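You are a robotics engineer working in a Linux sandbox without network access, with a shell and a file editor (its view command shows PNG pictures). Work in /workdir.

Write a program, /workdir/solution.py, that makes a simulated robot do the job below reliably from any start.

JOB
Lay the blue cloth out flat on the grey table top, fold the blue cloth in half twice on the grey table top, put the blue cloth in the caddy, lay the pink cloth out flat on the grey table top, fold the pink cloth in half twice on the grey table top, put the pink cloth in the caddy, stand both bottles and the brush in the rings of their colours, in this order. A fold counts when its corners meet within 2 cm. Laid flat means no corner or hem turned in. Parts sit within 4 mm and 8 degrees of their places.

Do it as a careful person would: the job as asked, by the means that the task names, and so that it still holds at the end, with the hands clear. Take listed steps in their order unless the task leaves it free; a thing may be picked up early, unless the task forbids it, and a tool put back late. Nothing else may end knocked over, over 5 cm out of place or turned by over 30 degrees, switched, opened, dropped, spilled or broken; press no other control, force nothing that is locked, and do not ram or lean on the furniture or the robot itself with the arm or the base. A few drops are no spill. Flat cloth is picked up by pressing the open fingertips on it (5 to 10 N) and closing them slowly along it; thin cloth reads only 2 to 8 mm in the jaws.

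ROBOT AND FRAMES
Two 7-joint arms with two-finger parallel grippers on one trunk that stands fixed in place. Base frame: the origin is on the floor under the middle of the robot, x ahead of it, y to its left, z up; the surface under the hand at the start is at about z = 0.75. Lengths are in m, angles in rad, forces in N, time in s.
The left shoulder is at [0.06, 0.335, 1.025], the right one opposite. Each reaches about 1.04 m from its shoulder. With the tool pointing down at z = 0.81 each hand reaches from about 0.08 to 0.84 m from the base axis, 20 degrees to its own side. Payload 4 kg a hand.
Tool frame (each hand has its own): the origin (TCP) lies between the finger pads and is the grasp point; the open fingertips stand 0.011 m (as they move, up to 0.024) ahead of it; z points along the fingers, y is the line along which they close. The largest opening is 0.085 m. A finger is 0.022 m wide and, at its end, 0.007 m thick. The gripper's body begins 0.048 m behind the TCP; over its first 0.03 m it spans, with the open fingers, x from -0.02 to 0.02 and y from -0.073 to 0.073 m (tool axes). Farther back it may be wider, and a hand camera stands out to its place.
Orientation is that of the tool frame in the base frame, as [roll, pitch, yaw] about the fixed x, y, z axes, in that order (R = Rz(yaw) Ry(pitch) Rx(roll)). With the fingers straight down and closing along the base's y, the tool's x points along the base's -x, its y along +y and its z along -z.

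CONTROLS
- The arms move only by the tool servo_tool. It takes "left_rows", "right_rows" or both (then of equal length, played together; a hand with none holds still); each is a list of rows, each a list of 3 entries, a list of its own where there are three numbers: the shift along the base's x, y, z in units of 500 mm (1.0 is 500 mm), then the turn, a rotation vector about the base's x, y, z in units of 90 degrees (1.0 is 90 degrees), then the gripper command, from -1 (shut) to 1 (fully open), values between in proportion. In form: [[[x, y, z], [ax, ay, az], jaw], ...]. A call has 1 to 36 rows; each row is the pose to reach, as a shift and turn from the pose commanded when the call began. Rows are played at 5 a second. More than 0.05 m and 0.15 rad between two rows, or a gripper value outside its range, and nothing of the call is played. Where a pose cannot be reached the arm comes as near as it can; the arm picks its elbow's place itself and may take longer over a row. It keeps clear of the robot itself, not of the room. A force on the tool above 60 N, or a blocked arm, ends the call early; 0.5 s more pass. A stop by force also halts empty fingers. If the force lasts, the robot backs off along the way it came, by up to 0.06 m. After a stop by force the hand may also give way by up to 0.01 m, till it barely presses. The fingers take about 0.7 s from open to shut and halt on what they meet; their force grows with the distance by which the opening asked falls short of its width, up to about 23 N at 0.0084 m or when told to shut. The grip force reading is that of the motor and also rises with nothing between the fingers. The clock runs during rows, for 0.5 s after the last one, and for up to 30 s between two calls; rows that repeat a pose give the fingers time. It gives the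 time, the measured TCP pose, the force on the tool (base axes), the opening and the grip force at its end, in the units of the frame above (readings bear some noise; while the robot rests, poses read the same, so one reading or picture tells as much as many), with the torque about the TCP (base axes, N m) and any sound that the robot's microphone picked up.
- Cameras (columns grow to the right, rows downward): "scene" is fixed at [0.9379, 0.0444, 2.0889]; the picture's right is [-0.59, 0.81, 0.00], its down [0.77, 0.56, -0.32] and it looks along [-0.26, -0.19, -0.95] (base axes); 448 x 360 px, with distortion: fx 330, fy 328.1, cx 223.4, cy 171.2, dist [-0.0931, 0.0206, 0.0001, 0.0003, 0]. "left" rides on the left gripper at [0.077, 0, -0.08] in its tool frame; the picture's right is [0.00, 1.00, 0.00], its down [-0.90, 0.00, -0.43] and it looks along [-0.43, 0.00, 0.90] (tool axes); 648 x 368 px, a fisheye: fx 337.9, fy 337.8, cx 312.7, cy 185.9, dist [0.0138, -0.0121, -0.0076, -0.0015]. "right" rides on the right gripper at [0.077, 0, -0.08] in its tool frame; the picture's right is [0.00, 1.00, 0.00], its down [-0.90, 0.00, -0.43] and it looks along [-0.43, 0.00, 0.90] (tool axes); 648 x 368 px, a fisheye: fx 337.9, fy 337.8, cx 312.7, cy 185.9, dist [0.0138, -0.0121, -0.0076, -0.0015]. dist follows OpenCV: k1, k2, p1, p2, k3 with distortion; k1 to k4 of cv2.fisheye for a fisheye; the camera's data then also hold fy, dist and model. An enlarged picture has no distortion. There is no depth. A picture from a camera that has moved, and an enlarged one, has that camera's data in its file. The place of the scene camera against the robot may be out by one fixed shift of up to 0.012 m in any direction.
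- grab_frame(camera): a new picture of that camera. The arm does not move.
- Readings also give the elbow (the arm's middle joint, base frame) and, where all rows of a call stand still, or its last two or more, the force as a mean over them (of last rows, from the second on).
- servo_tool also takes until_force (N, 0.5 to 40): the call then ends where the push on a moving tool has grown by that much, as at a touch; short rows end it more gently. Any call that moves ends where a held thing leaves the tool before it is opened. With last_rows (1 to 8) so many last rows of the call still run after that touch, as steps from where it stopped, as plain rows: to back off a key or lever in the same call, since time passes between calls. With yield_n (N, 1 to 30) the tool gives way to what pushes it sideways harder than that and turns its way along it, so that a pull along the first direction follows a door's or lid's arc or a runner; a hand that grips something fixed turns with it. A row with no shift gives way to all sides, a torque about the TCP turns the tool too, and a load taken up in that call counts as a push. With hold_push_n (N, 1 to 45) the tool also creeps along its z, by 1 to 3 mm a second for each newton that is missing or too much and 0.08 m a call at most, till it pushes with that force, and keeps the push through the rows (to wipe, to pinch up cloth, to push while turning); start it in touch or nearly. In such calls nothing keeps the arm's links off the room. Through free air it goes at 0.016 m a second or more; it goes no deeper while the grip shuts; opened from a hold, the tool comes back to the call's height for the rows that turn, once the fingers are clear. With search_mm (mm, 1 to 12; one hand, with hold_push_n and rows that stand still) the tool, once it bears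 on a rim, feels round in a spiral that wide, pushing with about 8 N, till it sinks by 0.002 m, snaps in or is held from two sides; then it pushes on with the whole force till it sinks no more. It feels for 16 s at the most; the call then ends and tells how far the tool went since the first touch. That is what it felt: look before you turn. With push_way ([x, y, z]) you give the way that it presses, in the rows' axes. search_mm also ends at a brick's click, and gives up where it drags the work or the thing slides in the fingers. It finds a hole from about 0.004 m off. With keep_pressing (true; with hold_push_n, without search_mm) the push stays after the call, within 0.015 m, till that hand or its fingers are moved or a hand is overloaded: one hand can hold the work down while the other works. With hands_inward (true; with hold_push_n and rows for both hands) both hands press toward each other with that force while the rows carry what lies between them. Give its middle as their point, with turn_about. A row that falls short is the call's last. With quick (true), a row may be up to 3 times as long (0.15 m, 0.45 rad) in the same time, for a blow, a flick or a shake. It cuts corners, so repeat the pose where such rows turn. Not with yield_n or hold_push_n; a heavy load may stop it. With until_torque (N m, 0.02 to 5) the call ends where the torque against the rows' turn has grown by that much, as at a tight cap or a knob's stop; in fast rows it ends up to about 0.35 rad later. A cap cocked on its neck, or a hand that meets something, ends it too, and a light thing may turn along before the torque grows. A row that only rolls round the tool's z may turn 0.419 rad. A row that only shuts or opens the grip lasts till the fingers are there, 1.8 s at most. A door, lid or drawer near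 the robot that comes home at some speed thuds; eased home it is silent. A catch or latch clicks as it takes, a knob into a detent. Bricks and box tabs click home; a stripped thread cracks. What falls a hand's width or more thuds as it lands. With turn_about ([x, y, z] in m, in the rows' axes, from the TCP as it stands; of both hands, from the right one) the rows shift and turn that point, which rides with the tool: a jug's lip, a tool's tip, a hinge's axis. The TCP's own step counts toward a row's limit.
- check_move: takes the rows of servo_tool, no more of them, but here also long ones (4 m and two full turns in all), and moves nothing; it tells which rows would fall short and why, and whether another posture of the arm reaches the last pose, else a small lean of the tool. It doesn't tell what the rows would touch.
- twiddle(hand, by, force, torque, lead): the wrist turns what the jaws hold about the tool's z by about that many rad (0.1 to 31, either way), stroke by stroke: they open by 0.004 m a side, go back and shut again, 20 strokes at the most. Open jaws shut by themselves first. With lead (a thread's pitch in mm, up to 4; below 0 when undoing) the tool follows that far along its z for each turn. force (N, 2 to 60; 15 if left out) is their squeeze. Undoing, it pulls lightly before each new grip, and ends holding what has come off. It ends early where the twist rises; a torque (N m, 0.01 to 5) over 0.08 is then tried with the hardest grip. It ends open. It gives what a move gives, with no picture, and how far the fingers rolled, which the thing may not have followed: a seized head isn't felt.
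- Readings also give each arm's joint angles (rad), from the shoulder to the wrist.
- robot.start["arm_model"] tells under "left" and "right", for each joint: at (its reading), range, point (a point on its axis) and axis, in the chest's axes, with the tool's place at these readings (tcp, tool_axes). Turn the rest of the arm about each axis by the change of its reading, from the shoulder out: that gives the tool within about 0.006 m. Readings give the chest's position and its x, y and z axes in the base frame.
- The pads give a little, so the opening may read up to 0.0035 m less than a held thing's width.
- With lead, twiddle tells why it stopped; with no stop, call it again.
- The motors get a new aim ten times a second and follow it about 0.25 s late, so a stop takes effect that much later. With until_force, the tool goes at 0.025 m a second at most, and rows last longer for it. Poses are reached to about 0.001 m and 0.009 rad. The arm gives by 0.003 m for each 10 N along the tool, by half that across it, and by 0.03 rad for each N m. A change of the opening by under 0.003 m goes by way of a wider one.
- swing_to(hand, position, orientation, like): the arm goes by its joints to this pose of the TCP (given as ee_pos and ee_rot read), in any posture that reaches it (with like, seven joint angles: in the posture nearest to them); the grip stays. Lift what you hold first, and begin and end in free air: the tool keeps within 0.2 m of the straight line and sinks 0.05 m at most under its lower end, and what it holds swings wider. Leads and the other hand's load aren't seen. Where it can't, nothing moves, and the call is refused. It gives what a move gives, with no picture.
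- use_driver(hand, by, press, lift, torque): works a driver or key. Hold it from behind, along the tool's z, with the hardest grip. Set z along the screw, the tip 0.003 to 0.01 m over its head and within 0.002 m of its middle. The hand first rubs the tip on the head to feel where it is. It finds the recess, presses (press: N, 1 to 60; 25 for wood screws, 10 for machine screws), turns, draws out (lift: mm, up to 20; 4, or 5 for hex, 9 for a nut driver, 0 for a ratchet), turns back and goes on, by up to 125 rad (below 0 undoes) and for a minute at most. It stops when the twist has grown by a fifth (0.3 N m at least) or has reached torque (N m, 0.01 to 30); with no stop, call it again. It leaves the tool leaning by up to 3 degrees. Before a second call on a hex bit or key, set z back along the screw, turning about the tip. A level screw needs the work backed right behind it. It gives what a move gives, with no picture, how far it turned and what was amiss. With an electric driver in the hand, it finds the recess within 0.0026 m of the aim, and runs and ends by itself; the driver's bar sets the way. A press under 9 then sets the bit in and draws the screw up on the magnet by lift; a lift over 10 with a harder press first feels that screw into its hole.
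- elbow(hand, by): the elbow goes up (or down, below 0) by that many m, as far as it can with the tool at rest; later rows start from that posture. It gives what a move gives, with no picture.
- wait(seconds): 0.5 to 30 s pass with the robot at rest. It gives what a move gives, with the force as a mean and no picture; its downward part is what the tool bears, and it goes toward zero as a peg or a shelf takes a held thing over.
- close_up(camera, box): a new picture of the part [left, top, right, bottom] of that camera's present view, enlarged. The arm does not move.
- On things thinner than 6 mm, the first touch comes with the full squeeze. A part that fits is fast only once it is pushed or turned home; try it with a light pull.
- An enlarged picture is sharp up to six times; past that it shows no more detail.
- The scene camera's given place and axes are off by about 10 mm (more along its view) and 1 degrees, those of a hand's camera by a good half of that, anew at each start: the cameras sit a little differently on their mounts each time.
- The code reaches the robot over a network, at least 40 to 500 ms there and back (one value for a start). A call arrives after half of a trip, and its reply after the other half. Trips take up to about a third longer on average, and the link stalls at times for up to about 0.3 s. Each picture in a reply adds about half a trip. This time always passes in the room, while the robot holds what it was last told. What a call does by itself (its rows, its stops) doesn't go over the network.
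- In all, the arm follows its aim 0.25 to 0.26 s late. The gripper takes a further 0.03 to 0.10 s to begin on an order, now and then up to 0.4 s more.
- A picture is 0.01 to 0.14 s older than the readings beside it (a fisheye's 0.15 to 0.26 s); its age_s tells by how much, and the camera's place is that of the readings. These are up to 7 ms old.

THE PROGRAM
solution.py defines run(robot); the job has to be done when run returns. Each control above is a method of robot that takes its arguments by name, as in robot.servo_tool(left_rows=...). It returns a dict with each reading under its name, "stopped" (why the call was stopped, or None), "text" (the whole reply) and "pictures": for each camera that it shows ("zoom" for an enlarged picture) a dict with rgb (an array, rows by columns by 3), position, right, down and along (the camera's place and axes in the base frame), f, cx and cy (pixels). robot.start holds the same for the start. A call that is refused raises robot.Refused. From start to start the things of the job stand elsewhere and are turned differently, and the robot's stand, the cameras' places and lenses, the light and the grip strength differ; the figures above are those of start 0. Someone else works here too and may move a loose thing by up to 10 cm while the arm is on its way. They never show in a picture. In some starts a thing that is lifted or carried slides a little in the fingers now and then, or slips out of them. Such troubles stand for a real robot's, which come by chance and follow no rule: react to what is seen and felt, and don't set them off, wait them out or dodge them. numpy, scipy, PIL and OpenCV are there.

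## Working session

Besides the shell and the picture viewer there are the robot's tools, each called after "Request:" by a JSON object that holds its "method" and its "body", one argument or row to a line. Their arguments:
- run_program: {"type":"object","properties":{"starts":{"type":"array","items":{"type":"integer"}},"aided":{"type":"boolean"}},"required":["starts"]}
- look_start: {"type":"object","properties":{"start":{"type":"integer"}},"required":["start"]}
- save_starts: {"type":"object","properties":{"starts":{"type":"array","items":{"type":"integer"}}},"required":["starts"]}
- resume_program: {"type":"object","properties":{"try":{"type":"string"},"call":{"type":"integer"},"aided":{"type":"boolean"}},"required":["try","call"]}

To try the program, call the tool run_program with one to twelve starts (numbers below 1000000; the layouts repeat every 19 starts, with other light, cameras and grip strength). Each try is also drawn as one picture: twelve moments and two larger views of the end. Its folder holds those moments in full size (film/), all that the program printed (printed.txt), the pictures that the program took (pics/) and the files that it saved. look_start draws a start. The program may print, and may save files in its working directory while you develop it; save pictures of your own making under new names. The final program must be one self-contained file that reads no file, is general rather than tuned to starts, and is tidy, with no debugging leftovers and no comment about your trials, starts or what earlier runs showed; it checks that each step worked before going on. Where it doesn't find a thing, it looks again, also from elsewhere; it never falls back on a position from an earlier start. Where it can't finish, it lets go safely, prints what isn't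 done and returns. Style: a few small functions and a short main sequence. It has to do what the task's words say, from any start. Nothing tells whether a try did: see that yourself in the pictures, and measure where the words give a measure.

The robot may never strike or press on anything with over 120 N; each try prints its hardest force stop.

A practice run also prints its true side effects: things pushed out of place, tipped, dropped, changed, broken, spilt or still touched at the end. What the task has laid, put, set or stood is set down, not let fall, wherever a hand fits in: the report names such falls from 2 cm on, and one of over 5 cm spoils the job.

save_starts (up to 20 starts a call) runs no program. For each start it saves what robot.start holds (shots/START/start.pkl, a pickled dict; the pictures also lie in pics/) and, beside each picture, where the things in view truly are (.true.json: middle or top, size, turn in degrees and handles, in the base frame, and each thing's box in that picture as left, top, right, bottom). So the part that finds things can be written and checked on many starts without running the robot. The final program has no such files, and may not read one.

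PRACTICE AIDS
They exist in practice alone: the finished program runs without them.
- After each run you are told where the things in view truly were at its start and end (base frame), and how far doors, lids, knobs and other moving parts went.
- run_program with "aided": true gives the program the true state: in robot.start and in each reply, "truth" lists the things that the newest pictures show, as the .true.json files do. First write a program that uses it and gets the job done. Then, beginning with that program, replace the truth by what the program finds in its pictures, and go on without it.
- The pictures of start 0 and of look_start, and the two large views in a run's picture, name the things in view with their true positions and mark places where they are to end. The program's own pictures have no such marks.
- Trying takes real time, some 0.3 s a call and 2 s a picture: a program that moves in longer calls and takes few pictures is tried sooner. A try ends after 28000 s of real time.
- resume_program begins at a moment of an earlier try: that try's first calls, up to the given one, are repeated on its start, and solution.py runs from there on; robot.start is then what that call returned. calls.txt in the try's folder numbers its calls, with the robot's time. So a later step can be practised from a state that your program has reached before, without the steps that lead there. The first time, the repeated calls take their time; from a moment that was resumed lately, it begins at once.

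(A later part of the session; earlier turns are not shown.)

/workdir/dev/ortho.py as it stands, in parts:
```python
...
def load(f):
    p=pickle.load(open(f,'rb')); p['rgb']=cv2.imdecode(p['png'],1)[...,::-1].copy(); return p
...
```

```bash
cd /workdir; cat dev/d_fold.py dev/z.py dev/x.py dev/x_blue.py dev/debug.py dev/mk.sh dev/v.sh dev/brief.py dev/sub.py
```

```text
# ---------------------------------------------------------------- folding and stowing

def feel_front(rig):
    """Where the table's front edge is, by touching it from the robot's side."""
    start = make_pose((0.21, 0), -0.006, -270)
    travel(rig, {"right": changed(start, rise=0.03)})
    rig.move({"right": [start, changed(start, (0.3, 0))]}, until_force=4)
    log("NOTE front", rig.measured("right")[0][0], rig.reply["right_wrist_force"])
    rig.move({"right": [rig.pose["right"]] * 3}, hold_push_n=4, push_way=X.tolist())
    log("NOTE front", rig.measured("right")[0][0], rig.reply["right_wrist_force"])
    edge = rig.measured("right")[0][0] + FINGER
    rig.move({"right": [changed(rig.pose["right"], (-0.01, 0)), changed(rig.pose["right"], (-0.01, 0), 0.04)]})
    return edge


def edge_grips(corners, way, leans):
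    """For each hand a pose on the edge between the corners, a little in from its own one."""
    grips = {}
    for hand, corner, lean in zip(HANDS, corners, leans):
        back = across(way) * np.sign((corner - corners.mean(axis=0)) @ across(way))
        grips[hand] = leaning(corner - INSET * back, nearest(bearing(-back), 140 * SIDE[hand]), back, lean)
    return grips


def sweep(hand, clamp, way, depth, front):
    """Poses in which the inner finger stays on the cloth while the outer one turns its edge up.

    At the table's edge the outer finger begins below the top, and so gets under a hem that lies flat."""
    def pose(opening, tilt):
        plain = changed(clamp, -opening / 2 * heading(tilt)[0] * way, -opening / 2 * heading(tilt)[1], tilt * way, opening)
        poses = (changed(plain, rise=0.011 * heading(lean)[1], tip=(0, lean * SIDE[hand])) for lean in range(45))
        return next(pose for pose in poses if stretch(hand, pose) > FOLDED_ARM)

    if front is None:
        return [pose(opening, 0) for opening in (depth + 0.012) * SHUTTING]
    ledge = np.clip(clamp[0] - front, 0.012, depth)
    return [*(pose(opening, SCOOP) for opening in ledge + 0.002 + (depth + 0.012 - ledge) * SHUTTING[:-1]),
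            *map(pose, np.linspace(ledge + 0.001, ledge - 0.002, 4), np.linspace(SCOOP, 0, 5)[1:]),
            pose(0.005, 0), pose(0, 0), pose(0, 0)]


def take_edge(rig, grips, way, depth, front=None):
    """Sweeps that much of an edge into the fingers, or a little more where it must; tells whether they hold it."""
    for extra in (0, 0.004, 0.01):
        paths = {h: sweep(h, changed(grip, (depth + extra) * way), way, depth + extra, front) for h, grip in grips.items()}
        if not extra and not approach(rig, {h: path[0] for h, path in paths.items()}):
            break
        held = gather(rig, paths)
        grips = {h: grip for h, grip in grips.items() if h not in held}
        if not grips:
            return True
    return False


def inward(box, ends):
    way = across(unit(box[ends[0]] - box[ends[1]]))
    return way * np.sign(way @ (box.mean(axis=0) - box[ends[0]]))


def lay_poses(corners, goals, way, leans):
    """Where the hands must hold the edge for its corners to fall on the goals."""
    grips = edge_grips(spanning(goals, corners), way, leans)
    return {h: changed(grips[h], -(FLAP + FALL) * way, HEIGHT) for h in HANDS}


def lay(rig, paths, way):
    """Carries the held edge along these poses and lets it fall along `way`; tells whether both hands kept it."""
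    if not rig.move({h: [reaching(h, pose) for pose in path] for h, path in paths.items()}, speed=0.12) or len(holders(rig)) < 2:
        return False
    look(rig)
    let_go(rig, HANDS, way, 0.05, 0.025, HEIGHT - 0.012)
    look(rig)
    return True


def slide_to_edge(rig, box, goals):
    """Presses on the near corners and slides them to the goals; gives the box as it then lies."""
    starts, ends = ({h: changed(grip, 0.025 * way, 0.002) for h, grip in edge_grips(corners, way, (0, 0)).items()}
                    for corners, way in ((box[[3, 0]], inward(box, (3, 0))), (spanning(goals, box[[3, 0]]), X[:2])))
    if approach(rig, starts):
        rig.move({h: [starts[h]] for h in HANDS}, speed=0.05)
        rig.move({h: [starts[h], ends[h]] for h in HANDS}, speed=0.05, hold_push_n=4)
        rig.move({h: [changed(ends[h], rise=0.03)] for h in HANDS}, speed=0.1)


def spanning(goals, corners):
    """The two goals, drawn together or apart till the corners span them."""
    return goals.mean(axis=0) + (goals - goals.mean(axis=0)) * norm(corners[0] - corners[1]) / norm(goals[0] - goals[1])


def square_up(rig, box, goals, front):
    """Takes the near hem and draws the cloth onto the table again, till the other hem's corners are on the goals."""
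    way, leans = inward(box, (3, 0)), (2, 2)
    if not take_edge(rig, edge_grips(box[[3, 0]], way, leans), way, FLAP, front):
        return False
    look(rig, "left"); look(rig)
    lays = lay_poses(box[[3, 0]], goals + [CLOTH, 0], X[:2], leans)
    stations = ((front + 0.1, 0.15, 0), (front + 0.12, 0.27, 0), (front - 0.05, 0.26, -20), (front - 0.05, 0.16, -20),
                (front + 0.1, 0.04, 0))
    return lay(rig, {h: [*(changed(end, (x - end[0], 0), height - HEIGHT, (tip, 0)) for x, height, tip in stations), end]
                     for h, end in lays.items()}, X[:2])


def fold_over(rig, corners, goals, way, leans):
    """Carries the held corners in an arc and lets them fall on the goals."""
    arc = ((0.2, 0.04), (0.5, 0.06), (0.8, 0.03), (1, 0))
    lays = lay_poses(corners, goals, way, leans)
    return lay(rig, {h: [changed(rig.pose[h] + share * (lays[h] - rig.pose[h]), rise=rise) for share, rise in arc]
                     for h in HANDS}, way)


def first_fold(rig, box, front):
    """Lays the near hem, which juts over the table's edge, on the far one."""
    way = inward(box, (3, 0))
    if not take_edge(rig, edge_grips(box[[3, 0]], way, (2, 2)), way, FLAP, front):
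        return False
    look(rig, "left"); look(rig)
    return fold_over(rig, box[[3, 0]], box[[2, 1]], -inward(box, (2, 1)), (2, 2))


def second_fold(rig, box):
    """Lays the left end on the right one.

    The right hand lifts the end at its fold; the left one slips a finger under it and slides it to the corners."""
    way, along = inward(box, (2, 3)), unit(box[3] - box[2])

    def under(inset, depth, opening=0.07, rise=0.0):
        slope, tip = heading(35), 35 * way + np.interp(inset, (INSET, 0.075), (0, 8)) * along
        pose = make_pose(box[2] + inset * along + (depth + opening / 2 * slope[0]) * way,
                         0.002 + (FINGER + opening / 2) * slope[1] + rise, nearest(bearing(along), 180), tip, opening)
        return np.r_[behind(pose, -drawn_back(opening)), pose[3:]]

    if not take_edge(rig, {"right": edge_grips(box[[2, 3]], way, (0, 14))["right"]}, way, FLAP):
        return False
    low = rig.pose["right"]
    high = changed(low, 0.008 * way, 0.015, -6 * along)
    rig.move({"right": [high], "left": [under(0.07, -0.02, rise=0.06)]}, **BRISK)
    rig.move({"left": [under(0.07, -0.006), under(0.07, 0.026)]}, speed=0.07); look(rig, "left")
    rig.move({"left": [under(INSET, FLAP), *(under(INSET, FLAP, 0.07 * share) for share in SHUTTING[2:])],
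              "right": [changed(low, tip=-8 * along)] * (len(SHUTTING) - 1)}, speed=0.04)
    look(rig, "left")
    return fold_over(rig, box[[2, 3]], box[[1, 0]], -inward(box, (1, 0)), (0, 22))


def is_folded(outline, width):
    """Whether the outline is a clean box half a cloth deep and that wide."""
    sides, gaps, stray = box_faults(outline, fit_box(outline))
    return np.abs(sides - [CLOTH / 2, width] * 2).max() < 0.022 and stray < 0.02

ROUNDS = 10
INSET = 0.02
SCOOP, JUT, HEIGHT, FALL = 15, 0.008, 0.02, 0.008
MOUNTS = {5: {'left': [-0.0033, -0.0028, -0.001, 0.0024, 0.0049, -0.0039], 'right': [0.0019, 0.0077, -0.0041, -0.0022, 0.0107, -0.0108]}, 9: {'left': [0.0056, 0.0004, -0.0068, 0.0039, -0.0059, 0.0197], 'right': [0.0003, 0.0002, -0.0003, -0.0114, 0.0015, -0.0073]}, 16: {'left': [0.001, 0.0007, -0.0047, -0.009, 0.0004, 0.0024], 'right': [0.0033, -0.0067, -0.0078, 0.0034, -0.005, -0.0175]}, 14: {'left': [0.0002, -0.0002, 0.0037, 0.0047, 0.0064, -0.0019], 'right': [-0.0042, -0.0012, 0.0008, -0.0048, 0.005, -0.0046]}, 2: {'left': [0.0015, -0.0032, 0.0071, 0.0079, -0.0051, 0.0023], 'right': [0.0035, 0.0004, 0.0045, -0.0041, -0.0042, 0.0024]}, 11: {'left': [-0.0018, -0.0026, -0.0044, 0.0014, -0.0034, 0.0038], 'right': [-0.0031, -0.0031, 0.0031, -0.0082, 0.0048, 0.0028]}}
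CADDY = {5: [0.5209, -0.2146, 0.4038], 9: [0.5719, -0.3145, 0.4717], 16: [0.6212, -0.1664, 0.8169], 14: [0.5713, -0.2144, 0.8067], 2: [0.4718, -0.1649, 0.1758], 11: [0.5226, -0.364, 0.237]}
MOUNTS[6]={'left': [-0.0036, -0.0006, -0.0176, 0.0013, 0.0087, -0.0119], 'right': [-0.0007, 0.0078, 0.017, 0.0035, 0.0019, -0.0025]}; CADDY[6]=[0.6229, -0.2641, 0.2]
def begin(robot, start, colour="blue"):
    global COLOUR
    COLOUR = colour
    rig = Rig(robot)
    rig.mount = {h: np.array(m) for h, m in MOUNTS[start].items()}
    caddy = np.array(CADDY[start])
    place = np.array([max(0.52, caddy[0] - 0.06), max(-0.03, caddy[1] + 0.3)]); rig.between = place[1]
    return rig, caddy, place, colour

def look(rig, h="right"):
    snap(rig, h); log("NOTE peek   w", rig.width(h), "F", rig.reply[h + "_wrist_force"], "T", rig.reply[h + "_torque"])
def run(robot):
    rig, caddy, place, colour = begin(robot, 6)
    box = np.array([[0.4414, -0.0893], [0.7041, -0.0759], [0.6899, 0.1826], [0.4292, 0.1728]])
    front = feel_front(rig); log("NOTE front", front); front = 0.4
    goals = np.array([(front - JUT, place[1] + SIDE[hand] * CLOTH / 2) for hand in HANDS])
    spot = np.array([front + 0.12, place[1]])
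    slide_to_edge(rig, box, goals)
    square_up(rig, fit_box(see_cloth(rig, colour, spot)), goals, front)
    first_fold(rig, fit_box(see_cloth(rig, colour, spot)), front)
    second_fold(rig, fit_box(see_cloth(rig, colour, spot + [0.065, 0])))
    see_cloth(rig, colour, spot + [0.065, -0.065])
    for f, y in ((0.25, 0.135), (0.3, 0.085), (0.3, 0.0), (0.35, 0.085)):
        rig.between = y
        grips = edge_grips(np.array([(f - JUT, y + SIDE[hand] * CLOTH / 2) for hand in HANDS]), X[:2], (2, 2))
        paths = {h: sweep(h, changed(g, (FLAP, 0)), X[:2], FLAP, f) for h, g in grips.items()}
        travel(rig, {}); approach(rig, {h: p[0] for h, p in paths.items()}); rig.move({h: p[:1] for h, p in paths.items()}, speed=0.1); rig.move({h: p[-1:] for h, p in paths.items()}, speed=0.1)
def run(robot):
    global COLOUR
    rig = Rig(robot)
    caddy = find_caddy(rig, SHOULDER["right"][:2] + [0.55, 0])
    place = np.array([max(0.52, caddy[0] - 0.06), max(-0.03, caddy[1] + 0.3)]); rig.between = place[1]
    if locate_cloth(rig, "pink")[1] < place[1] + 0.3:
        fetch(rig, "pink", caddy[:2] + [0.25, 0.69], caddy[:2] + [0.06, 0.69])
    COLOUR = "blue"
    fetch(rig, "blue", place + [0, -0.13], place + [0, 0.13])
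    xy = middle(see_cloth(rig, "blue", place))
    for hand in HANDS:
        calibrate(rig, hand, xy)
    fold_and_stow(rig, "blue", place, find_caddy(rig, caddy[:2]), 0.082)


# ---- practice only
import time, pickle, sys
LOG = open("log.txt", "w")
KEPT = []
def log(*a):
    print(*a, file=LOG, flush=True)
def truth(name, things=None):
    return next((t for t in (things or KEPT[-1]["truth"] or []) if t["name"] == name), None)
def dump():
    pickle.dump(KEPT[-1], open("k%03d.pkl" % (len(KEPT) - 1), "wb"))
def fmt(v):
    if isinstance(v, Rig): return ""
    if isinstance(v, Part): return v.colour
    if isinstance(v, np.ndarray): return str(np.round(v, 4).tolist()) if v.size < 13 else "arr"
    if isinstance(v, dict): return "pic" if "rgb" in v else "{" + ", ".join(f"{fmt(k)}: {fmt(x)}" for k, x in v.items()) + "}"
    if isinstance(v, (list, tuple)): return "(" + ", ".join(map(fmt, v)) + ")"
    if isinstance(v, float): return "%.4f" % v
    return "" if callable(v) else str(v)
class Spy:
    def __init__(self, robot):
        self.r, self.start, self.Refused, self.n, self.t0 = robot, robot.start, robot.Refused, 0, time.time()
    def __getattr__(self, name):
        def call(**k):
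            r = getattr(self.r, name)(**k); self.n += 1; self.last = r
            if name in ("swing_to", "elbow"): log("  SWING", k)
            for line in r["text"].split("\n"):
                if "sound" in line or "heard" in line or "thud" in line: log("  SOUND", line)
            return r
        return call
_move, _picture = Rig.move, Rig.picture
def move(self, paths, *a, **k):
    ok = _move(self, paths, *a, **k)
    for h, p in paths.items():
        log("   #%d t=%.0f w%.0f" % (self.robot.n, self.reply["time"], time.time() - self.robot.t0), sys._getframe(1).f_code.co_name, h, "%.3f %.3f %.3f %.0f %.0f %.0f %.3f" % tuple(p[-1]), "miss %.0f" % (1000 * self.miss(h, p[-1])), "w", self.width(h), "F", self.reply[h + "_wrist_force"], "q", *np.round(self.reply[h + "_joint angles"], 1), "elb %.2f" % self.reply[h + "_elbow"][1], "" if ok else "NOTOK", (self.reply["stopped"] or "")[8:80])
    if not ok and "until_force" not in k: log("     TEXT", " | ".join(l for l in self.reply["text"].split("\n") if not l.startswith(("left_", "right_", "chest", "time")))[:500])
    return ok
def picture(self, camera, box=None):
    pic = _picture(self, camera, box)
    if KEPT: KEPT[-1] = None
    KEPT.append({**{k: v for k, v in pic.items() if k != "rgb"}, "camera": camera, "truth": self.robot.last.get("truth"), "png": cv2.imencode(".jpg", pic["rgb"][..., ::-1], [cv2.IMWRITE_JPEG_QUALITY, 97, cv2.IMWRITE_JPEG_SAMPLING_FACTOR, cv2.IMWRITE_JPEG_SAMPLING_FACTOR_444])[1], "call": self.robot.n, "by": [sys._getframe(i).f_code.co_name for i in (1, 2, 3)]})
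    log("   #%d pic" % self.robot.n, len(KEPT) - 1, camera); dump()
    return pic
Rig.move, Rig.picture = move, picture
def trace(name, after=None):
    f = globals().get(name)
    if f is None: return
    def g(*a, **k):
        r = f(*a, **k)
        log(name, fmt(a), "->", fmt(r))
        if after: after(a, r)
        return r
    globals()[name] = g
def after_see(a, r):
    t = truth(a[1] + " cloth") or {}
    KEPT[-1].update(centre=middle(r), colour=a[1]); dump()
    log("SEEN k%03d #%d t=%.0f %s cover %.2f" % (len(KEPT) - 1, a[0].robot.n, a[0].reply["time"], a[1], area(r) / 0.26 ** 2), [np.round(np.array(v) * 1000).astype(int).tolist() for v in box_faults(r, fit_box(r))], t.get("own_corners"), t.get("lies_open"), t.get("top_z"))
def after_pinch(a, r):
    log("WIDTHS", [a[0].width(h) for h in a[1]])
    if KEPT: KEPT[-1].setdefault("marks", []).extend(p[-1][:2] for p in a[1].values()); KEPT[-1]["note"] = " ".join("%s%.1f" % (h[0], 1000 * a[0].width(h)) for h in a[1]); dump()
trace("see_cloth", after_see); trace("gather", after_pinch); trace("calibrate", lambda a, r: log("MOUNT", fmt(a[0].mount)))
for _n in ("spread", "locate_cloth", "part_in", "ring_in", "caddy_in", "pick_part", "seat_part", "raise_part"): trace(_n)
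_run = run
def run(robot):
    try: _run(Spy(robot))
    except Exception:
        import traceback; log("NOTE CRASH", traceback.format_exc().split("\n")[-2]); log(traceback.format_exc())
def peek(rig):
    rig.picture("scene")
    log("NOTE peek #%d" % rig.robot.n, [(t.get("own_corners")) for t in KEPT[-1]["truth"] or [] if t["name"] == COLOUR + " cloth"], [np.round(rig.measured(h)[0], 3).tolist() for h in HANDS])
    for h in (): cv2.imwrite("p%03d%s.png" % (rig.robot.n, h[0]), rig.robot.close_up(camera=h, box=[193, 128, 433, 368])["pictures"]["zoom"]["rgb"][..., ::-1])
def snap(rig, h):
    cv2.imwrite("p%03d%s.png" % (rig.robot.n, h[0]), rig.robot.close_up(camera=h, box=[193, 100, 433, 340])["pictures"]["zoom"]["rgb"][..., ::-1])
def watch(rig, xy, height=0.13):
    rig.move({"left": [reaching("left", make_pose(np.add(xy, (0, 0.2)), height, 270, (0, -45), OPEN))]}, **BRISK)
def side(rig):
    m = rig.robot.close_up(camera="left", box=[140, 0, 486, 346])["pictures"]["zoom"]["rgb"][::-1, ::-1, ::-1]
    cv2.imwrite("p%03ds.png" % rig.robot.n, m)
    log("NOTE peek #%d" % rig.robot.n, [(t.get("own_corners")) for t in rig.robot.last.get("truth") or [] if t["name"] == COLOUR + " cloth"], np.round(rig.measured("right")[0], 3).tolist())
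def snap(rig, h):
    cv2.imwrite("p%03d%s.png" % (rig.robot.n, h[0]), rig.robot.close_up(camera=h, box=[193, 100, 433, 340])["pictures"]["zoom"]["rgb"][..., ::-1])
    log("NOTE peek #%d" % (rig.robot.n - 1), [(t.get("own_corners")) for t in rig.robot.last.get("truth") or [] if t["name"] == COLOUR + " cloth"], np.round(rig.measured(h)[0], 3).tolist())
cd /workdir; cat dev/[a-h]_*.py "$@" dev/debug.py > solution.py; python3 -c "import solution"; rm -f log.txt; python3 -m pyflakes solution.py 2>/dev/null | grep -v redefinition
cd /workdir; ds=$(ls -d runs/* | tail -${4:-1}); for d in $ds; do python3 dev/brief.py $(basename $d); grep -h "NOTE peek\|^SEEN" $d/log.txt | sed 's/0\.\([0-9]\)/.\1/g; s/, / /g' | cut -c1-200; done; python3 dev/all.py ${1:-3} ${2:-400} ${3:-0.32} $ds
import sys,re,glob,numpy as np,itertools
n=sys.argv[1] if len(sys.argv)>1 else sorted(glob.glob('/workdir/runs/*'))[-1].split('/')[-1][:3]
for d in sorted(glob.glob(f'/workdir/runs/{n}*')):
    out=[];col=None
    for l in open(d+'/log.txt'):
        w=l.split()
        if l.startswith('SEEN'):
            if w[4]!=col: col=w[4]; out.append('\n  '+col+' '+w[3])
            s='%s%s:%s'%(w[1][1:].lstrip('0'),w[2],w[6][2:] if w[6][0]=='0' else '100')
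            m=re.findall(r'\[\[.*?\]\]|\[\[.*?\d\]',l[l.index(']',l.index(']',l.index(']')+1)+1):])
            if m:
                c=np.array(eval(m[0])); D=np.linalg.norm(c[:,None]-c[None],axis=2)*1000
                e=min((D[0,1],D[2,3]),(D[1,2],D[0,3]),key=max)
                if D.max()<70: s+='{F2 %.0f/%.0f}'%(D.max(),1000*np.linalg.norm((c[:,None]-c[None])[...,:2],axis=2).max())
                elif max(e)<45: s+='{F1 %.0f,%.0f}'%e
                elif float(w[6])>0.9: s+='{%s z%.0f}'%(w[-2][2:],(float(w[-1])-.75)*1000)
            out.append(s)
        elif l.startswith('WIDTHS'): out.append('w'+','.join('%.1f'%(1000*x) for x in eval(l[7:])))
        elif 'NOTOK' in l and 'changed by as much' not in l and int(w[13])>20: out.append('!%s %s %s m%s %s'%(w[0],w[3],w[4][0],w[13],l.split('NOTOK')[1].strip()[22:50]))
        elif 'SWING' in l: out.append('S'+w[2][1])
        elif l.startswith('NOTE') and 'peek' not in l and 'File' not in l and '~~' not in l and '^^' not in l: out.append('('+l[5:90].strip()+')')
        elif 'SOUND' in l: out.append(l.strip()[:60])
    print(d.split('/')[-1],*out)
def sub(f, *pairs):
    f='/workdir/dev/'+f; s=open(f).read()
    for a,b in pairs:
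        assert a in s, (f,a)
        s=s.replace(a,b)
    open(f,'w').write(s)
def redo(f, name, text):
    import re
    f='/workdir/dev/'+f; s=open(f).read()
    m=re.search(r'^def %s\(.*?(?=^\S|\Z)' % name, s[0:], re.S|re.M)
    i=s.index('\ndef %s(' % name)+1
    m=re.search(r'\n\n\n(?=\S)', s[i:]); j=i+m.start() if m else len(s)-1
    s=s[:i]+text.strip('\n')+s[j:] if text.strip() else s[:i-3]+s[j:]
    open(f,'w').write(s)
```

```bash
cd /workdir; cat dev/e_parts.py dev/f_stand.py dev/x_parts.py; cat dev/old/d_fold_050.py; cat dev/all.py dev/hem.py; nproc; ls runs | tail -20
```

```text
# ---------------------------------------------------------------- seeing bottles, brush and rings

# A profile runs from the foot up: height and radius in mm, and whether the piece below is coloured.
# `grip` is the height at which the fingertips take the part, `ring` the place of its ring on the caddy.
Part = namedtuple("Part", "name colour radius grip ring profile")
PARTS = (Part("polish bottle", "red", 0.015, 0.046, (0.0755, -0.114),
              ((2, 15, 1), (31, 15, 1), (54, 15, 0), (61, 15, 1), (71, 9, 1), (90, 8.5, 1))),
         Part("spray bottle", "teal", 0.019, 0.056, (0.1385, -0.118),
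              ((2, 19, 1), (43, 19, 1), (74, 19, 0), (80, 19, 1), (92, 10, 1), (106, 9, 1), (121, 6.5, 0))),
         Part("brush", "yellow", 0.013, 0.046, (0.0185, -0.112), ((2, 13, 1), (58, 13, 1), (68, 13, 0), (96, 16, 0))))
RIM, RING_RIM, FLOOR = 0.04, 0.032, 0.004  # heights on the caddy and its rings


def on_caddy(caddy, offset):
    return caddy[:2] + offset[0] * heading(caddy[2]) + offset[1] * heading(caddy[2] + 90)


def ring_profile(part):
    return [(height, 1000 * part.radius + 4, 1) for height in (2, 1000 * RING_RIM)]


def silhouette(pic, profile, spot):
    """Where a thing shows its colour if it stands at (x, y), or lies with its foot there and its top toward an angle."""
    axis, rest = (Z, 0) if len(spot) == 2 else (np.r_[heading(spot[2]), 0], profile[0][1] / 1000)
    side = unit(np.cross(axis, Z if rest else X))
    circle = heading(np.arange(0, 360, 15)).T @ [side, np.cross(axis, side)]
    rims = np.array([at(spot, rest) + (height * axis + radius * circle) / 1000 for height, radius, _ in profile])
    image, pixels = np.zeros(pic["rgb"].shape[:2], np.uint8), (16 * pixels_of(pic, rims)).astype(np.int32)
    for i in np.argsort(-norm((rims[1:] + rims[:-1]).mean(axis=1) / 2 - pic["position"])):
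        cv2.fillConvexPoly(image, cv2.convexHull(np.vstack(pixels[i:i + 2])), profile[i + 1][2], shift=4)
    return image


def sightings(pic, colour, profile, lying=False, skip=np.inf):
    """Spots where a thing of that colour and profile may be, each with its fit (1 at best), the best first."""
    mask, found = colour_mask(pic, colour), []
    _, labels, stats, centres = cv2.connectedComponentsWithStats(mask)
    gain, areas = cv2.GaussianBlur(mask.astype(np.float32), (0, 0), 2), stats[:, cv2.CC_STAT_AREA]
    likely = (areas > 80) & (norm(on_plane(pic, np.nan_to_num(centres), RIM / 2) - skip) > 0.025)
    for blob in [i for i in np.argsort(-areas) if i and likely[i]][:4]:
        for along, angle in itertools.product((0.02, 0.075), range(0, 360, 60) if lying else [0]):
            xy = on_plane(pic, centres[blob], 0.02 if lying else along)[0]
            spot = np.r_[xy - along * heading(angle), angle] if lying else xy
            simplex = spot + np.array([[-0.003, -0.003, -8], [0.006, 0, 0], [0, 0.006, 0], [0, 0, 16]])[:len(spot) + 1, :len(spot)]
            spot = minimize(lambda s: -cv2.mean(gain, silhouette(pic, profile, s))[0], spot, method="Nelder-Mead",
                            options=dict(initial_simplex=simplex, maxfev=30 * len(spot))).x
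            covered = labels[silhouette(pic, profile, spot) > 0]
            found.append((np.sum(covered > 0) / (np.sum(covered == 0) + areas[np.unique(covered[covered > 0])].sum() + 60), spot))
    return sorted(found, key=lambda sighting: -sighting[0])


def caddy_in(pic):
    """The caddy's middle and turn, by its three empty rings, or None."""
    offsets, fits = np.array([part.ring for part in PARTS]), [(0.008, None)]
    rings = [[xy for fit, xy in sightings(pic, part.colour, ring_profile(part)) if fit > 0.3] for part in PARTS]
    for spots in map(np.array, itertools.product(*rings)):
        turn = bearing(spots[1] - spots[2]) - bearing(offsets[1] - offsets[2])
        centres = np.array([on_caddy(np.r_[xy, turn], -offset) for xy, offset in zip(spots, offsets)])
        fits.append((norm(centres - centres.mean(axis=0)).max(), np.r_[centres.mean(axis=0), turn]))
    return min(fits, key=lambda fit: fit[0])[1]


def ring_in(pic, part):
    return next((xy for fit, xy in sightings(pic, part.colour, ring_profile(part)) if fit > 0.7), None)


def part_in(pic, part, ring):
    """The spot where the part stands or lies, away from its ring, or None."""
    found = [(0.55, None)]
    for lying in (False, True):
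        if max(fit for fit, _ in found) < 0.75:
            found += sightings(pic, part.colour, part.profile, lying, ring)
    spot = max(found, key=lambda sighting: sighting[0])[1]
    return toward_bristles(pic, spot) if part.name == "brush" and np.size(spot) == 3 else spot


def toward_bristles(pic, spot):
    """The spot of the lying brush, with its dark end as the top."""
    ends = np.array([at(spot[:2] + along * heading(spot[2]), 0.015) for along in (0.082, -0.022)])
    top, foot = (cv2.getRectSubPix(pic["rgb"], (9, 9), tuple(pixel)).mean() for pixel in pixels_of(pic, ends))
    return spot if top < foot else np.r_[spot[:2] + 0.06 * heading(spot[2]), spot[2] + 180]


def seated_in(pic, part, ring):
    profile = ring_profile(part) + [(height + 1000 * FLOOR, *rest) for height, *rest in part.profile[1:]]
    log("NOTE seated", fmt([(fit, 1000 * (xy - ring)) for fit, xy in sightings(pic, part.colour, profile)[:1]]))
    return any(fit > 0.55 and norm(xy - ring) < 0.012 for fit, xy in sightings(pic, part.colour, profile))


# ---------------------------------------------------------------- standing the parts in their rings

LEAN = 18  # of the hand that holds a part, for a longer reach
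CLEAR = 0.135  # a height above every part


def find_caddy(rig, xy):
    """The caddy's middle and turn: found round xy, then measured from above its rings."""
    for pic in outlooks(rig, xy):
        rough = caddy_in(pic)
        caddy = None if rough is None else caddy_in(view(rig, "right", on_caddy(rough, PARTS[0].ring)))
        if caddy is not None:
            return caddy
    raise Unfinished("the caddy is not to be seen")


def survey(rig, part, caddy):
    """Looks about till the part and its ring are found; gives the caddy and the spots of all parts."""
    spots, ring = {other: on_caddy(caddy, other.ring) for other in PARTS[:PARTS.index(part)]}, None
    for pic in outlooks(rig, on_caddy(caddy, (0, -0.13))):
        ring = ring_in(pic, part) if ring is None else ring
        if ring is not None:
            caddy = caddy + [*(ring - on_caddy(caddy, part.ring)), 0]
            seen = {other: part_in(pic, other, on_caddy(caddy, other.ring)) for other in PARTS if other not in spots}
            spots.update({other: spot for other, spot in seen.items() if spot is not None})
        if len(spots) == len(PARTS):
            break
    if part not in spots:
        raise Unfinished(f"the {part.name} or its ring is not to be seen")
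    return caddy, spots


def holding(xy, height, yaw, opening=0.0, lean=LEAN):
    """The leaning hand, its pads round an upright axis at xy and its fingertips at that height."""
    return make_pose(xy - 0.013 * np.sin(np.radians(lean)) * heading(yaw), height, yaw, -lean * heading(yaw), opening)


def free_yaw(xy, others):
    """The yaw within reach at which the open hand keeps farthest from the other parts."""
    def merit(yaw):
        room = [max(abs((spot[:2] - xy) @ heading(yaw + 90)) - 0.07, abs((spot[:2] - xy) @ heading(yaw) - 0.02) - 0.025)
                for spot in others.values()]
        return in_reach("right", holding(xy, CLEAR, yaw)), min([0.045, *room]), -abs(yaw + 180)
    return max(range(-270, -89, 10), key=merit)


def hurdle(rig, xy, others):
    """The height of the tallest thing on the right hand's way to xy."""
    line = np.linspace(rig.pose["right"][:2], xy, 50)
    return max([RIM] + [part.profile[-1][0] / 1000 for part, spot in others.items() if norm(line - spot[:2]).min() < 0.048])


def carry(rig, part, xy, yaw, others):
    """Takes the held part to above xy, just high enough to pass over what is in the way."""
    goal = holding(xy, part.grip + hurdle(rig, xy, others) + 0.012, yaw)
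    stations = (changed(rig.pose["right"], rise=max(0, goal[2] - rig.pose["right"][2])), goal)
    if holds_part(rig, part):
        rig.move({"right": [reaching("right", pose) for pose in stations]}, speed=0.1)
    return holds_part(rig, part)


def set_down(rig, part, xy, yaw, floor):
    """Lowers the held part at xy; tells how far above that floor it ends."""
    rig.move({"right": [holding(xy, part.grip + RIM + 0.008, yaw)]}, speed=0.06)
    return lower(rig, holding(xy, part.grip + floor - 0.002, yaw))


def glance(rig):
    rig.wait(0.5)
    return rig.picture("right", WIDE)


def holds_part(rig, part):
    return abs(rig.width("right") - 2 * part.radius) < 0.009


def lower(rig, pose):
    """Brings the right hand slowly down to a pose or a touch; tells how far above the pose it ends."""
    rig.move({"right": [pose]}, speed=0.025, until_force=3)
    return rig.measured("right")[0][2] - pose[2]


def grasp(rig, part, pose):
    """Comes down on the part from above and shuts the fingers on it; tells whether they hold it."""
    pose = changed(pose, opening=2 * part.radius + 0.024)
    if travel(rig, {"right": changed(pose, rise=TABLE + CLEAR - pose[2])}, CLEAR) and lower(rig, pose) < 0.008:
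        rig.move({"right": [changed(rig.pose["right"], opening=share * pose[6]) for share in (0.85, 0.7, 0.55, 0.4, 0, 0)]})
    log("WIDTHS", [rig.width("right")])
    return holds_part(rig, part)


def release(rig, part):
    """Opens the fingers gently and draws them back, along their length if they lean far."""
    pose = changed(rig.pose["right"], opening=2 * part.radius + 0.02)
    back = np.r_[behind(pose, 0.05 * (norm(pose[4:6]) > 40)), pose[3:]]
    stations = [pose, pose, back, reaching("right", changed(back, rise=max(0.01, TABLE + CLEAR - back[2])))]
    rig.move({"right": [changed(pose, opening=2 * part.radius)] * int(holds_part(rig, part)) + stations}, speed=0.1)


def pick_part(rig, part, xy, yaw, ring):
    """Checks from close by that the part still stands at xy, and takes it."""
    aside = heading(yaw + 90) * np.sign(-outward("right", xy) @ heading(yaw + 90))
    travel(rig, {"right": reaching("right", holding(xy + 0.07 * aside + 0.02 * heading(yaw), CLEAR, yaw))}, CLEAR)
    spot = part_in(glance(rig), part, ring)
    return spot is not None and len(spot) == 2 and norm(spot - xy) < 0.015 and grasp(rig, part, holding(spot, part.grip, yaw))


def seat_part(rig, part, caddy, others):
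    """Looks at the ring and lowers the held part into it; gives the ring's place if it went in."""
    yaw, ring = nearest(caddy[2], -180, 180), None
    lookouts = [on_caddy(caddy, np.add(part.ring, offset)) for offset in ((-0.025, -0.06), (-0.1, -0.06), (0.02, -0.07))]
    for xy in sorted(lookouts, key=lambda xy: hurdle(rig, xy, others)):
        if ring is None and carry(rig, part, xy, yaw, others):
            ring = ring_in(glance(rig), part)
    if ring is None or not carry(rig, part, ring, yaw, others):
        return None
    short = set_down(rig, part, ring, yaw, FLOOR)
    log("NOTE short %.1f" % (1000 * short))
    for _ in range(2):
        if short > 0.012 and holds_part(rig, part):
            rig.move({"right": [rig.pose["right"]] * 3}, hold_push_n=6, search_mm=5, push_way=[0, 0, -1])
            short = lower(rig, changed(rig.pose["right"], rise=TABLE + part.grip + FLOOR - 0.002 - rig.pose["right"][2]))
            log("NOTE search %.1f" % (1000 * short))
    return ring if short < 0.012 and holds_part(rig, part) else None


def raise_part(rig, part, spot, xy):
    """Lays a fallen part down at xy, takes it again at a slant and swings it upright."""
    yaw = bearing(outward("right", xy)) - 90
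    take = reaching("right", make_pose(spot[:2] + (part.grip + 0.005) * heading(spot[2]), 0.007, nearest(spot[2], -180, 180)))
    turn = nearest(take[3] + yaw - spot[2], yaw - 90) - take[3]
    lay = make_pose(xy, 0.007, take[3] + turn, norm(take[4:6]) * heading(bearing(take[4:6]) + turn))
    if grasp(rig, part, take) and rig.move({"right": [reaching("right", changed(p, rise=CLEAR)) for p in (take, lay)]}, 0.1):
        rig.move({"right": [changed(lay, rise=0.02)]}, speed=0.1)
        lower(rig, lay)
        slanted, upright = holding(xy, 0.01, yaw, lean=45), holding(xy, part.grip - 0.012, yaw, lean=-45)
        loose = [changed(pose, opening=2 * part.radius + 0.012) for pose in (lay, lay, lay, slanted)]
        rig.move({"right": [*loose, slanted, slanted, slanted]})
        if rig.move({"right": [changed(slanted, rise=0.04), changed(upright, rise=0.03)]}, speed=0.1):
            lower(rig, upright)
    release(rig, part)


def stand_part(rig, part, caddy):
    """Stands a part in its ring; gives the caddy as last seen."""
    for _ in range(10):
        caddy, others = survey(rig, part, caddy)
        spot = others.pop(part)
        if len(spot) == 3:
            raise_part(rig, part, spot, on_caddy(caddy, (-0.09, 0.24)))
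            continue
        yaw = free_yaw(spot, others)
        held = pick_part(rig, part, spot, yaw, on_caddy(caddy, part.ring))
        ring = seat_part(rig, part, caddy, others) if held else None
        if ring is None and carry(rig, part, spot, yaw, others):
            set_down(rig, part, spot, yaw, 0)
        release(rig, part)
        if ring is not None and seated_in(view(rig, "right", ring, 0.34, 90, (0, 20)), part, ring):
            return caddy
    raise Unfinished(f"the {part.name} is not in its ring")
def run(robot):
    rig = Rig(robot)
    caddy = find_caddy(rig, rig.pose["right"][:2] + [0.08, -0.1])
    place = np.array([max(0.53, caddy[0] - 0.05), caddy[1] + 0.3]); rig.between = place[1]
    fetch(rig, "blue", place + [0.03, -0.03], place + [0.03, 0.23])
    calibrate(rig, "right", middle(see_cloth(rig, "blue", place)) - [0, 0.05])
    caddy, spots = survey(rig, PARTS[0], caddy)
    k = int(abs(caddy[0] * 1e5)) % 3; part = PARTS[k]; xy = spots[part]
    way = max((heading(a) for a in range(-180, 10, 15)), key=lambda w: min(norm(s - xy - d * w) for p, s in spots.items() if p != part for d in (-0.04, 0.05, 0.12)))
    travel(rig, {"right": holding(xy - 0.035 * way, 0.075, -180)}, 0.15)
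    rig.move({"right": [holding(xy + 0.02 * way, 0.075, -180), reaching("right", holding(xy + 0.02 * way, 0.15, -180))]}, speed=0.04)
    for part in PARTS:
        caddy = stand_part(rig, part, caddy)
    travel(rig, {})


# ---------------------------------------------------------------- folding and stowing

def edge_grips(corners, way, leans):
    """For each hand a pose on the edge between the corners, a little in from its own one."""
    grips = {}
    for hand, corner, lean in zip(HANDS, corners, leans):
        back = across(way) * np.sign((corner - corners.mean(axis=0)) @ across(way))
        grips[hand] = leaning(corner - INSET * back, nearest(bearing(-back), 140 * SIDE[hand]), back, lean)
    return grips


def take_edge(rig, grips, way, depth):
    """Sweeps that much of an edge into the fingers, or a little more where it must; tells whether they hold it."""
    for extra in (0, 0.004, 0.01):
        clamps = {h: changed(grip, (depth + extra) * way) for h, grip in grips.items()}
        poses, sweeps = sweeping(clamps, way, depth + extra + 0.012)
        if not extra and not approach(rig, poses):
            break
        held = gather(rig, poses, sweeps)
        grips = {h: grip for h, grip in grips.items() if h not in held}
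        if not grips:
            return True
    return False


def lay_over(rig, lays):
    """Carries the held edge in an arc to these poses; tells whether both hands kept it."""
    arc = ((0.2, 0.055), (0.5, 0.075), (0.8, 0.045), (1, 0.012), (1, 0))
    starts = {h: changed(rig.pose[h], rise=lays[h][2] - rig.pose[h][2]) for h in HANDS}
    rig.move({h: [reaching(h, changed(starts[h] + share * (lays[h] - starts[h]), rise=rise)) for share, rise in arc]
              for h in HANDS}, speed=0.1)
    return all(holds_cloth(rig, hand) for hand in HANDS)


def lay_poses(corners, goals, way, leans, height):
    """Where the hands must hold the edge for its corners to fall on the goals."""
    shrink = min(1, norm(corners[0] - corners[1]) / norm(goals[0] - goals[1]))
    grips = edge_grips(goals.mean(axis=0) + shrink * (goals - goals.mean(axis=0)), way, leans)
    return {h: changed(grips[h], -FLAP * way, height) for h in HANDS}


def inward(box, ends):
    way = across(unit(box[ends[0]] - box[ends[1]]))
    return way * np.sign(way @ (box.mean(axis=0) - box[ends[0]]))


def ripple(rig, box):
    """Leaves a small arch in the right hem, so that its near corner rises with the upper layer in the second fold."""
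    way = inward(box, (3, 0))
    clamp = changed(edge_grips(box[[3, 0]], way, (0, 0))["right"], 0.042 * way - 0.01 * across(way))
    poses, sweeps = sweeping({"right": clamp}, way, 0.036)
    if approach(rig, poses):
        gather(rig, poses, sweeps, (*SHUTTING, *np.linspace(1, RIPPLE, 6)))


def fold(rig, box, ends, goals, least_lean, height):
    """Takes the box's corners `ends`, with the left and the right hand, and lays them on the corners `goals`."""
    def leans(sides, way):
        return [next((lean for lean in range(least_lean, 28, 4) if in_reach(
            h, changed(edge_grips(box[sides], way, (lean, lean))[h], -0.01 * way, 0.03))), least_lean) for h in HANDS]
    way, back = inward(box, ends), inward(box, goals)
    if not take_edge(rig, edge_grips(box[ends], way, leans(ends, way)), way, FLAP):
        return False
    snap(rig, "right")
    kept = lay_over(rig, lay_poses(box[ends], box[goals], -back, leans(goals, back), height))
    let_go(rig, HANDS, -back, FLAP)
    snap(rig, "right")
    return kept


def stow(rig, box, caddy, along):
    """Takes the folded cloth by its last fold and draws it over the caddy's rim, to lie that far along the caddy."""
    way = inward(box, (0, 1))
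    grip = make_pose(box[:2].mean(axis=0), 0, nearest(bearing(way) + 90, -180))
    grip[4:6] = grip_pose("right", grip[:2] + 0.04 * way, grip[3], across(way), range(0, 40, 4))[4:6]
    if not take_edge(rig, {"right": grip}, way, 0.027):
        return False
    snap(rig, "right")
    stations = ((0.2, 0.15), (0.14, 0.13), (0.06, 0.115), (-0.03, 0.035), (-0.045, 0.014))
    path = [changed(rig.pose["right"], 0.03 * way, 0.05), changed(rig.pose["right"], 0.04 * way, 0.13),
            *(make_pose(on_caddy(caddy, (along, side)), height, nearest(caddy[2], -180, 180)) for side, height in stations)]
    rig.move({"right": [reaching("right", pose) for pose in path]}, speed=0.1)
    pose = changed(rig.pose["right"], opening=0.022)
    return rig.move({"right": [pose, pose, pose, changed(pose, rise=0.05)]}, speed=0.05)


def is_folded(outline, width):
    """Whether the outline is a clean box half a cloth deep and that wide."""
    sides, gaps, stray = box_faults(outline, fit_box(outline))
    return np.abs(sides - [CLOTH / 2, width] * 2).max() < 0.022 and stray < 0.02


def fold_and_stow(rig, colour, place, caddy, along):
    box = fit_box(flatten(rig, colour, place, caddy[0] - 0.222))
    ripple(rig, box)
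    fold(rig, fit_box(see_cloth(rig, colour, place)), [2, 1], [3, 0], 4, 0.007)
    outline = see_cloth(rig, colour, place - [CLOTH / 4, 0])
    if not is_folded(outline, CLOTH):
        return False
    fold(rig, fit_box(outline), [1, 0], [2, 3], 12, 0.01)
    outline = see_cloth(rig, colour, place + [-CLOTH / 4, CLOTH / 4])
    if not is_folded(outline, CLOTH / 2):
        return False
    stow(rig, fit_box(outline), caddy, along)
    return is_folded(see_cloth(rig, colour, on_caddy(caddy, (along, 0))), CLOTH / 2)
import sys; sys.path.insert(0,'/workdir/dev')
from ortho import *
cols,n,span=int(sys.argv[1]),int(sys.argv[2]),float(sys.argv[3]); ims=[]
for d in sys.argv[4:]:
    items=[]
    for f in glob.glob(d+'/k*.pkl'):
        p=load(f)
        if 'centre' in p: items.append((p['call'],ortho(p,n,span),os.path.basename(f)[:-4]+' '+p.get('note','')))
    for f in glob.glob(d+'/p[0-9]*.png'): items.append((int(os.path.basename(f)[1:4]),cv2.resize(cv2.imread(f),(n,n),interpolation=cv2.INTER_AREA),os.path.basename(f)[:-4]))
    for _,m,t in sorted(items,key=lambda i:i[0]): cv2.putText(m,d.split('/')[-1].replace('start','')+' '+t,(3,12),0,0.42,(0,255,0),1); ims.append(m)
    ims+=[ims[0]*0]*(-len(ims)%cols)
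cv2.imwrite('/workdir/pics/m.png',np.vstack([np.hstack(ims[i:i+cols]) for i in range(0,len(ims),cols)]))
import sys; sys.path.insert(0,'/workdir/dev')
from ortho import *
ims=[]
for f in sys.argv[1:]:
    r,s,k=f.split(':'); p=load(f'/workdir/runs/{r}_start{s}/k{int(k):03d}.pkl'); m=ortho(p,780,0.31)[20:200]
    m=cv2.convertScaleAbs(m,alpha=1.7); cv2.putText(m,f,(300,14),0,0.5,(0,255,0),1); ims.append(m)
ims+=[ims[0]*0]*(len(ims)%2)
cv2.imwrite('/workdir/pics/m.png',np.vstack([np.hstack(ims[i:i+2]) for i in range(0,len(ims),2)]))
2
049_start16
050_start0
050_start11
050_start14
050_start16
050_start2
050_start5
050_start6
050_start9
051_start16
052_start6
053_start6
054_start6
055_start6
056_start6
057_start6
058_start6
059_start6
060_start6
061_start6
```

```bash
cd /workdir; grep -n "run left\|run right\|TEXT" runs/061_start6/log.txt | cut -c1-420 | head -30; python3 - <<'E'
import json,glob
for s in range(19):
    f=glob.glob(f'/workdir/shots/{s}/pics/*scene.true.json')[0]
    t=json.load(open(f)); t=t if isinstance(t,list) else t.get('things',t)
    if s==0: print(json.dumps(t)[:2500])
    print(s,[(x['name'][:5],[round(v,2) for v in (x.get('middle') or x.get('top'))[:2]],x.get('turn') or x.get('turn_deg')) for x in t if x['name'] in('caddy','blue cloth','pink cloth')])
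E
```

```text
56:     TEXT left joints allow a turn about the tool's z of: [6.283, -1.92] | right joints allow a turn about the tool's z of: [1.92, -6.283]
108:   #57 t=287 w176 run left 0.246 0.245 0.751 270 15 24 0.035 miss 9 w 0.035 F [-0.1, 0.3, 1.4] q 1.5 0.7 0.5 2.5 0.5 0.3 -3.1 elb 0.07  
109:   #57 t=287 w176 run right 0.246 0.025 0.746 -270 15 2 0.035 miss 1 w 0.0353 F [0.0, 0.9, -0.3] q 1.7 0.7 0.6 2.2 -0.5 0.3 -2.3 elb -0.06  
110:   #58 t=288 w177 run left 0.263 0.245 0.752 270 0 6 0.000 miss 51 w 0.0258 F [-0.7, -0.1, 0.6] q 1.5 0.7 0.5 2.5 0.5 0.3 -3.1 elb 0.07 NOTOK 
111:   #58 t=288 w177 run right 0.263 0.025 0.750 -270 0 2 0.000 miss 25 w 0.0264 F [0.0, 0.2, 0.8] q 1.6 0.7 0.5 2.1 -0.5 0.3 -2.3 elb -0.06 NOTOK 
112:     TEXT left hand out of reach, approached as far as the arm can: row 1 (row 1: joint 4, 7 at its end (1 is at the shoulder); short by 0.005 m and 0.087 rad) | left joints allow a turn about the tool's z of: [0.698, -0.175] | right joints allow a turn about the tool's z of: [0.524, -6.283]
117:   #61 t=298 w183 run left 0.296 0.195 0.748 270 15 9 0.035 miss 3 w 0.0348 F [-0.2, 0.3, 0.0] q 1.3 0.6 0.5 2.5 0.5 0.0 -2.9 elb 0.10  
118:   #61 t=298 w183 run right 0.296 -0.025 0.746 -270 15 2 0.035 miss 1 w 0.0351 F [-0.7, 0.2, 0.1] q 1.4 0.6 0.5 2.3 -0.4 0.1 -2.2 elb -0.08  
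119:   #62 t=300 w184 run left 0.313 0.195 0.750 270 0 -2 0.000 miss 2 w 0.0 F [-0.5, -0.3, 0.3] q 0.3 0.5 -0.2 2.4 0.4 0.2 -2.4 elb 0.28  
120:   #62 t=300 w184 run right 0.313 -0.025 0.750 -270 0 2 0.000 miss 2 w 0.0 F [0.1, 0.1, 0.4] q 1.1 0.6 0.3 2.1 -0.4 0.5 -2.0 elb -0.11  
126:   #66 t=313 w192 run left 0.296 0.110 0.746 270 15 -2 0.035 miss 1 w 0.0354 F [-0.7, -0.1, -0.1] q 1.2 0.6 0.4 2.5 0.4 -0.1 -2.9 elb 0.11  
127:   #66 t=313 w192 run right 0.296 -0.110 0.746 -270 15 2 0.035 miss 1 w 0.035 F [-0.2, -0.2, 0.1] q 1.0 0.6 0.1 2.5 -1.1 -0.2 -1.4 elb -0.14  
128:   #67 t=314 w193 run left 0.313 0.110 0.750 270 0 -2 0.000 miss 1 w 0.0001 F [-0.2, -0.1, 0.2] q 0.5 0.6 -0.2 2.2 0.3 0.3 -2.6 elb 0.22  
129:   #67 t=314 w193 run right 0.313 -0.110 0.750 -270 0 2 0.000 miss 1 w 0.0003 F [-0.5, -0.5, 0.5] q 1.1 0.6 0.6 2.3 -0.9 0.5 -1.4 elb -0.11  
134:   #70 t=323 w198 run left 0.346 0.195 0.746 270 15 0 0.035 miss 1 w 0.0355 F [0.5, 0.3, -0.8] q 0.8 0.6 0.3 2.5 -0.0 -0.2 -2.1 elb 0.17  
135:   #70 t=323 w198 run right 0.346 -0.025 0.746 -270 15 2 0.035 miss 2 w 0.0351 F [0.1, -0.2, -0.3] q 1.4 0.7 0.5 2.2 -0.7 0.2 -1.8 elb -0.07  
136:   #71 t=324 w199 run left 0.363 0.195 0.750 270 0 -2 0.000 miss 1 w 0.0003 F [0.2, 0.5, -1.8] q 0.3 0.6 -0.1 2.2 0.1 0.3 -2.0 elb 0.26  
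137:   #71 t=324 w199 run right 0.363 -0.025 0.750 -270 0 2 0.000 miss 1 w 0.0 F [-0.1, 0.0, -0.6] q 1.1 0.7 0.5 1.9 -0.6 0.6 -1.8 elb -0.08  
[{"name": "blue cloth", "centre": [0.459, 0.261, 0.766], "corners": [[0.382, 0.318, 0.757], [0.468, 0.179, 0.751], [0.549, 0.28, 0.765], [0.472, 0.394, 0.752]], "top_z": 0.798, "own_corners": [[0.471, 0.272, 0.751], [0.48, 0.179, 0.751], [0.438, 0.265, 0.786], [0.472, 0.394, 0.752]], "lies_open": 0.31, "box": [314, 207, 361, 244]}, {"name": "grey table top", "top": [0.75, -0.1, 0.75], "size": [1.19, 0.79], "yaw": 90.0}, {"name": "caddy", "top": [0.572, -0.365, 0.754], "size": [0.18, 0.344], "yaw": -90.0}, {"name": "pink cloth", "centre": [0.72, 0.175, 0.767], "corners": [[0.664, 0.125, 0.764], [0.809, 0.103, 0.76], [0.837, 0.171, 0.752], [0.665, 0.233, 0.78]], "top_z": 0.811, "own_corners": [[0.639, 0.203, 0.751], [0.68, 0.13, 0.751], [0.837, 0.171, 0.752], [0.807, 0.206, 0.754]], "lies_open": 0.22, "box": [255, 241, 305, 285]}, {"name": "spray bottle", "centre": [0.379, -0.553, 0.81], "size": [0.038, 0.038, 0.121], "yaw": 123.0, "tilt": 0, "foot_top_z": [0.75, 0.871], "box": [183, 89, 194, 108]}, {"name": "polish bottle", "centre": [0.619, -0.582, 0.795], "size": [0.03, 0.03, 0.09], "yaw": -88.0, "tilt": 0, "foot_top_z": [0.75, 0.84], "box": [145, 129, 155, 142]}, {"name": "dusting brush", "centre": [0.44, -0.643, 0.798], "size": [0.034, 0.034, 0.096], "yaw": -67.0, "tilt": 0, "foot_top_z": [0.75, 0.846], "box": [159, 90, 169, 106]}, {"name": "panel caddy", "centre": [0.572, -0.388, 0.77], "size": [0.237, 0.355, 0.04], "yaw": -90.0, "tilt": 0, "foot_top_z": [0.75, 0.79], "box": [148, 114, 237, 201]}]Traceback (most recent call last):
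  File "<stdin>", line 6, in <module>
TypeError: 'NoneType' object is not subscriptable
```

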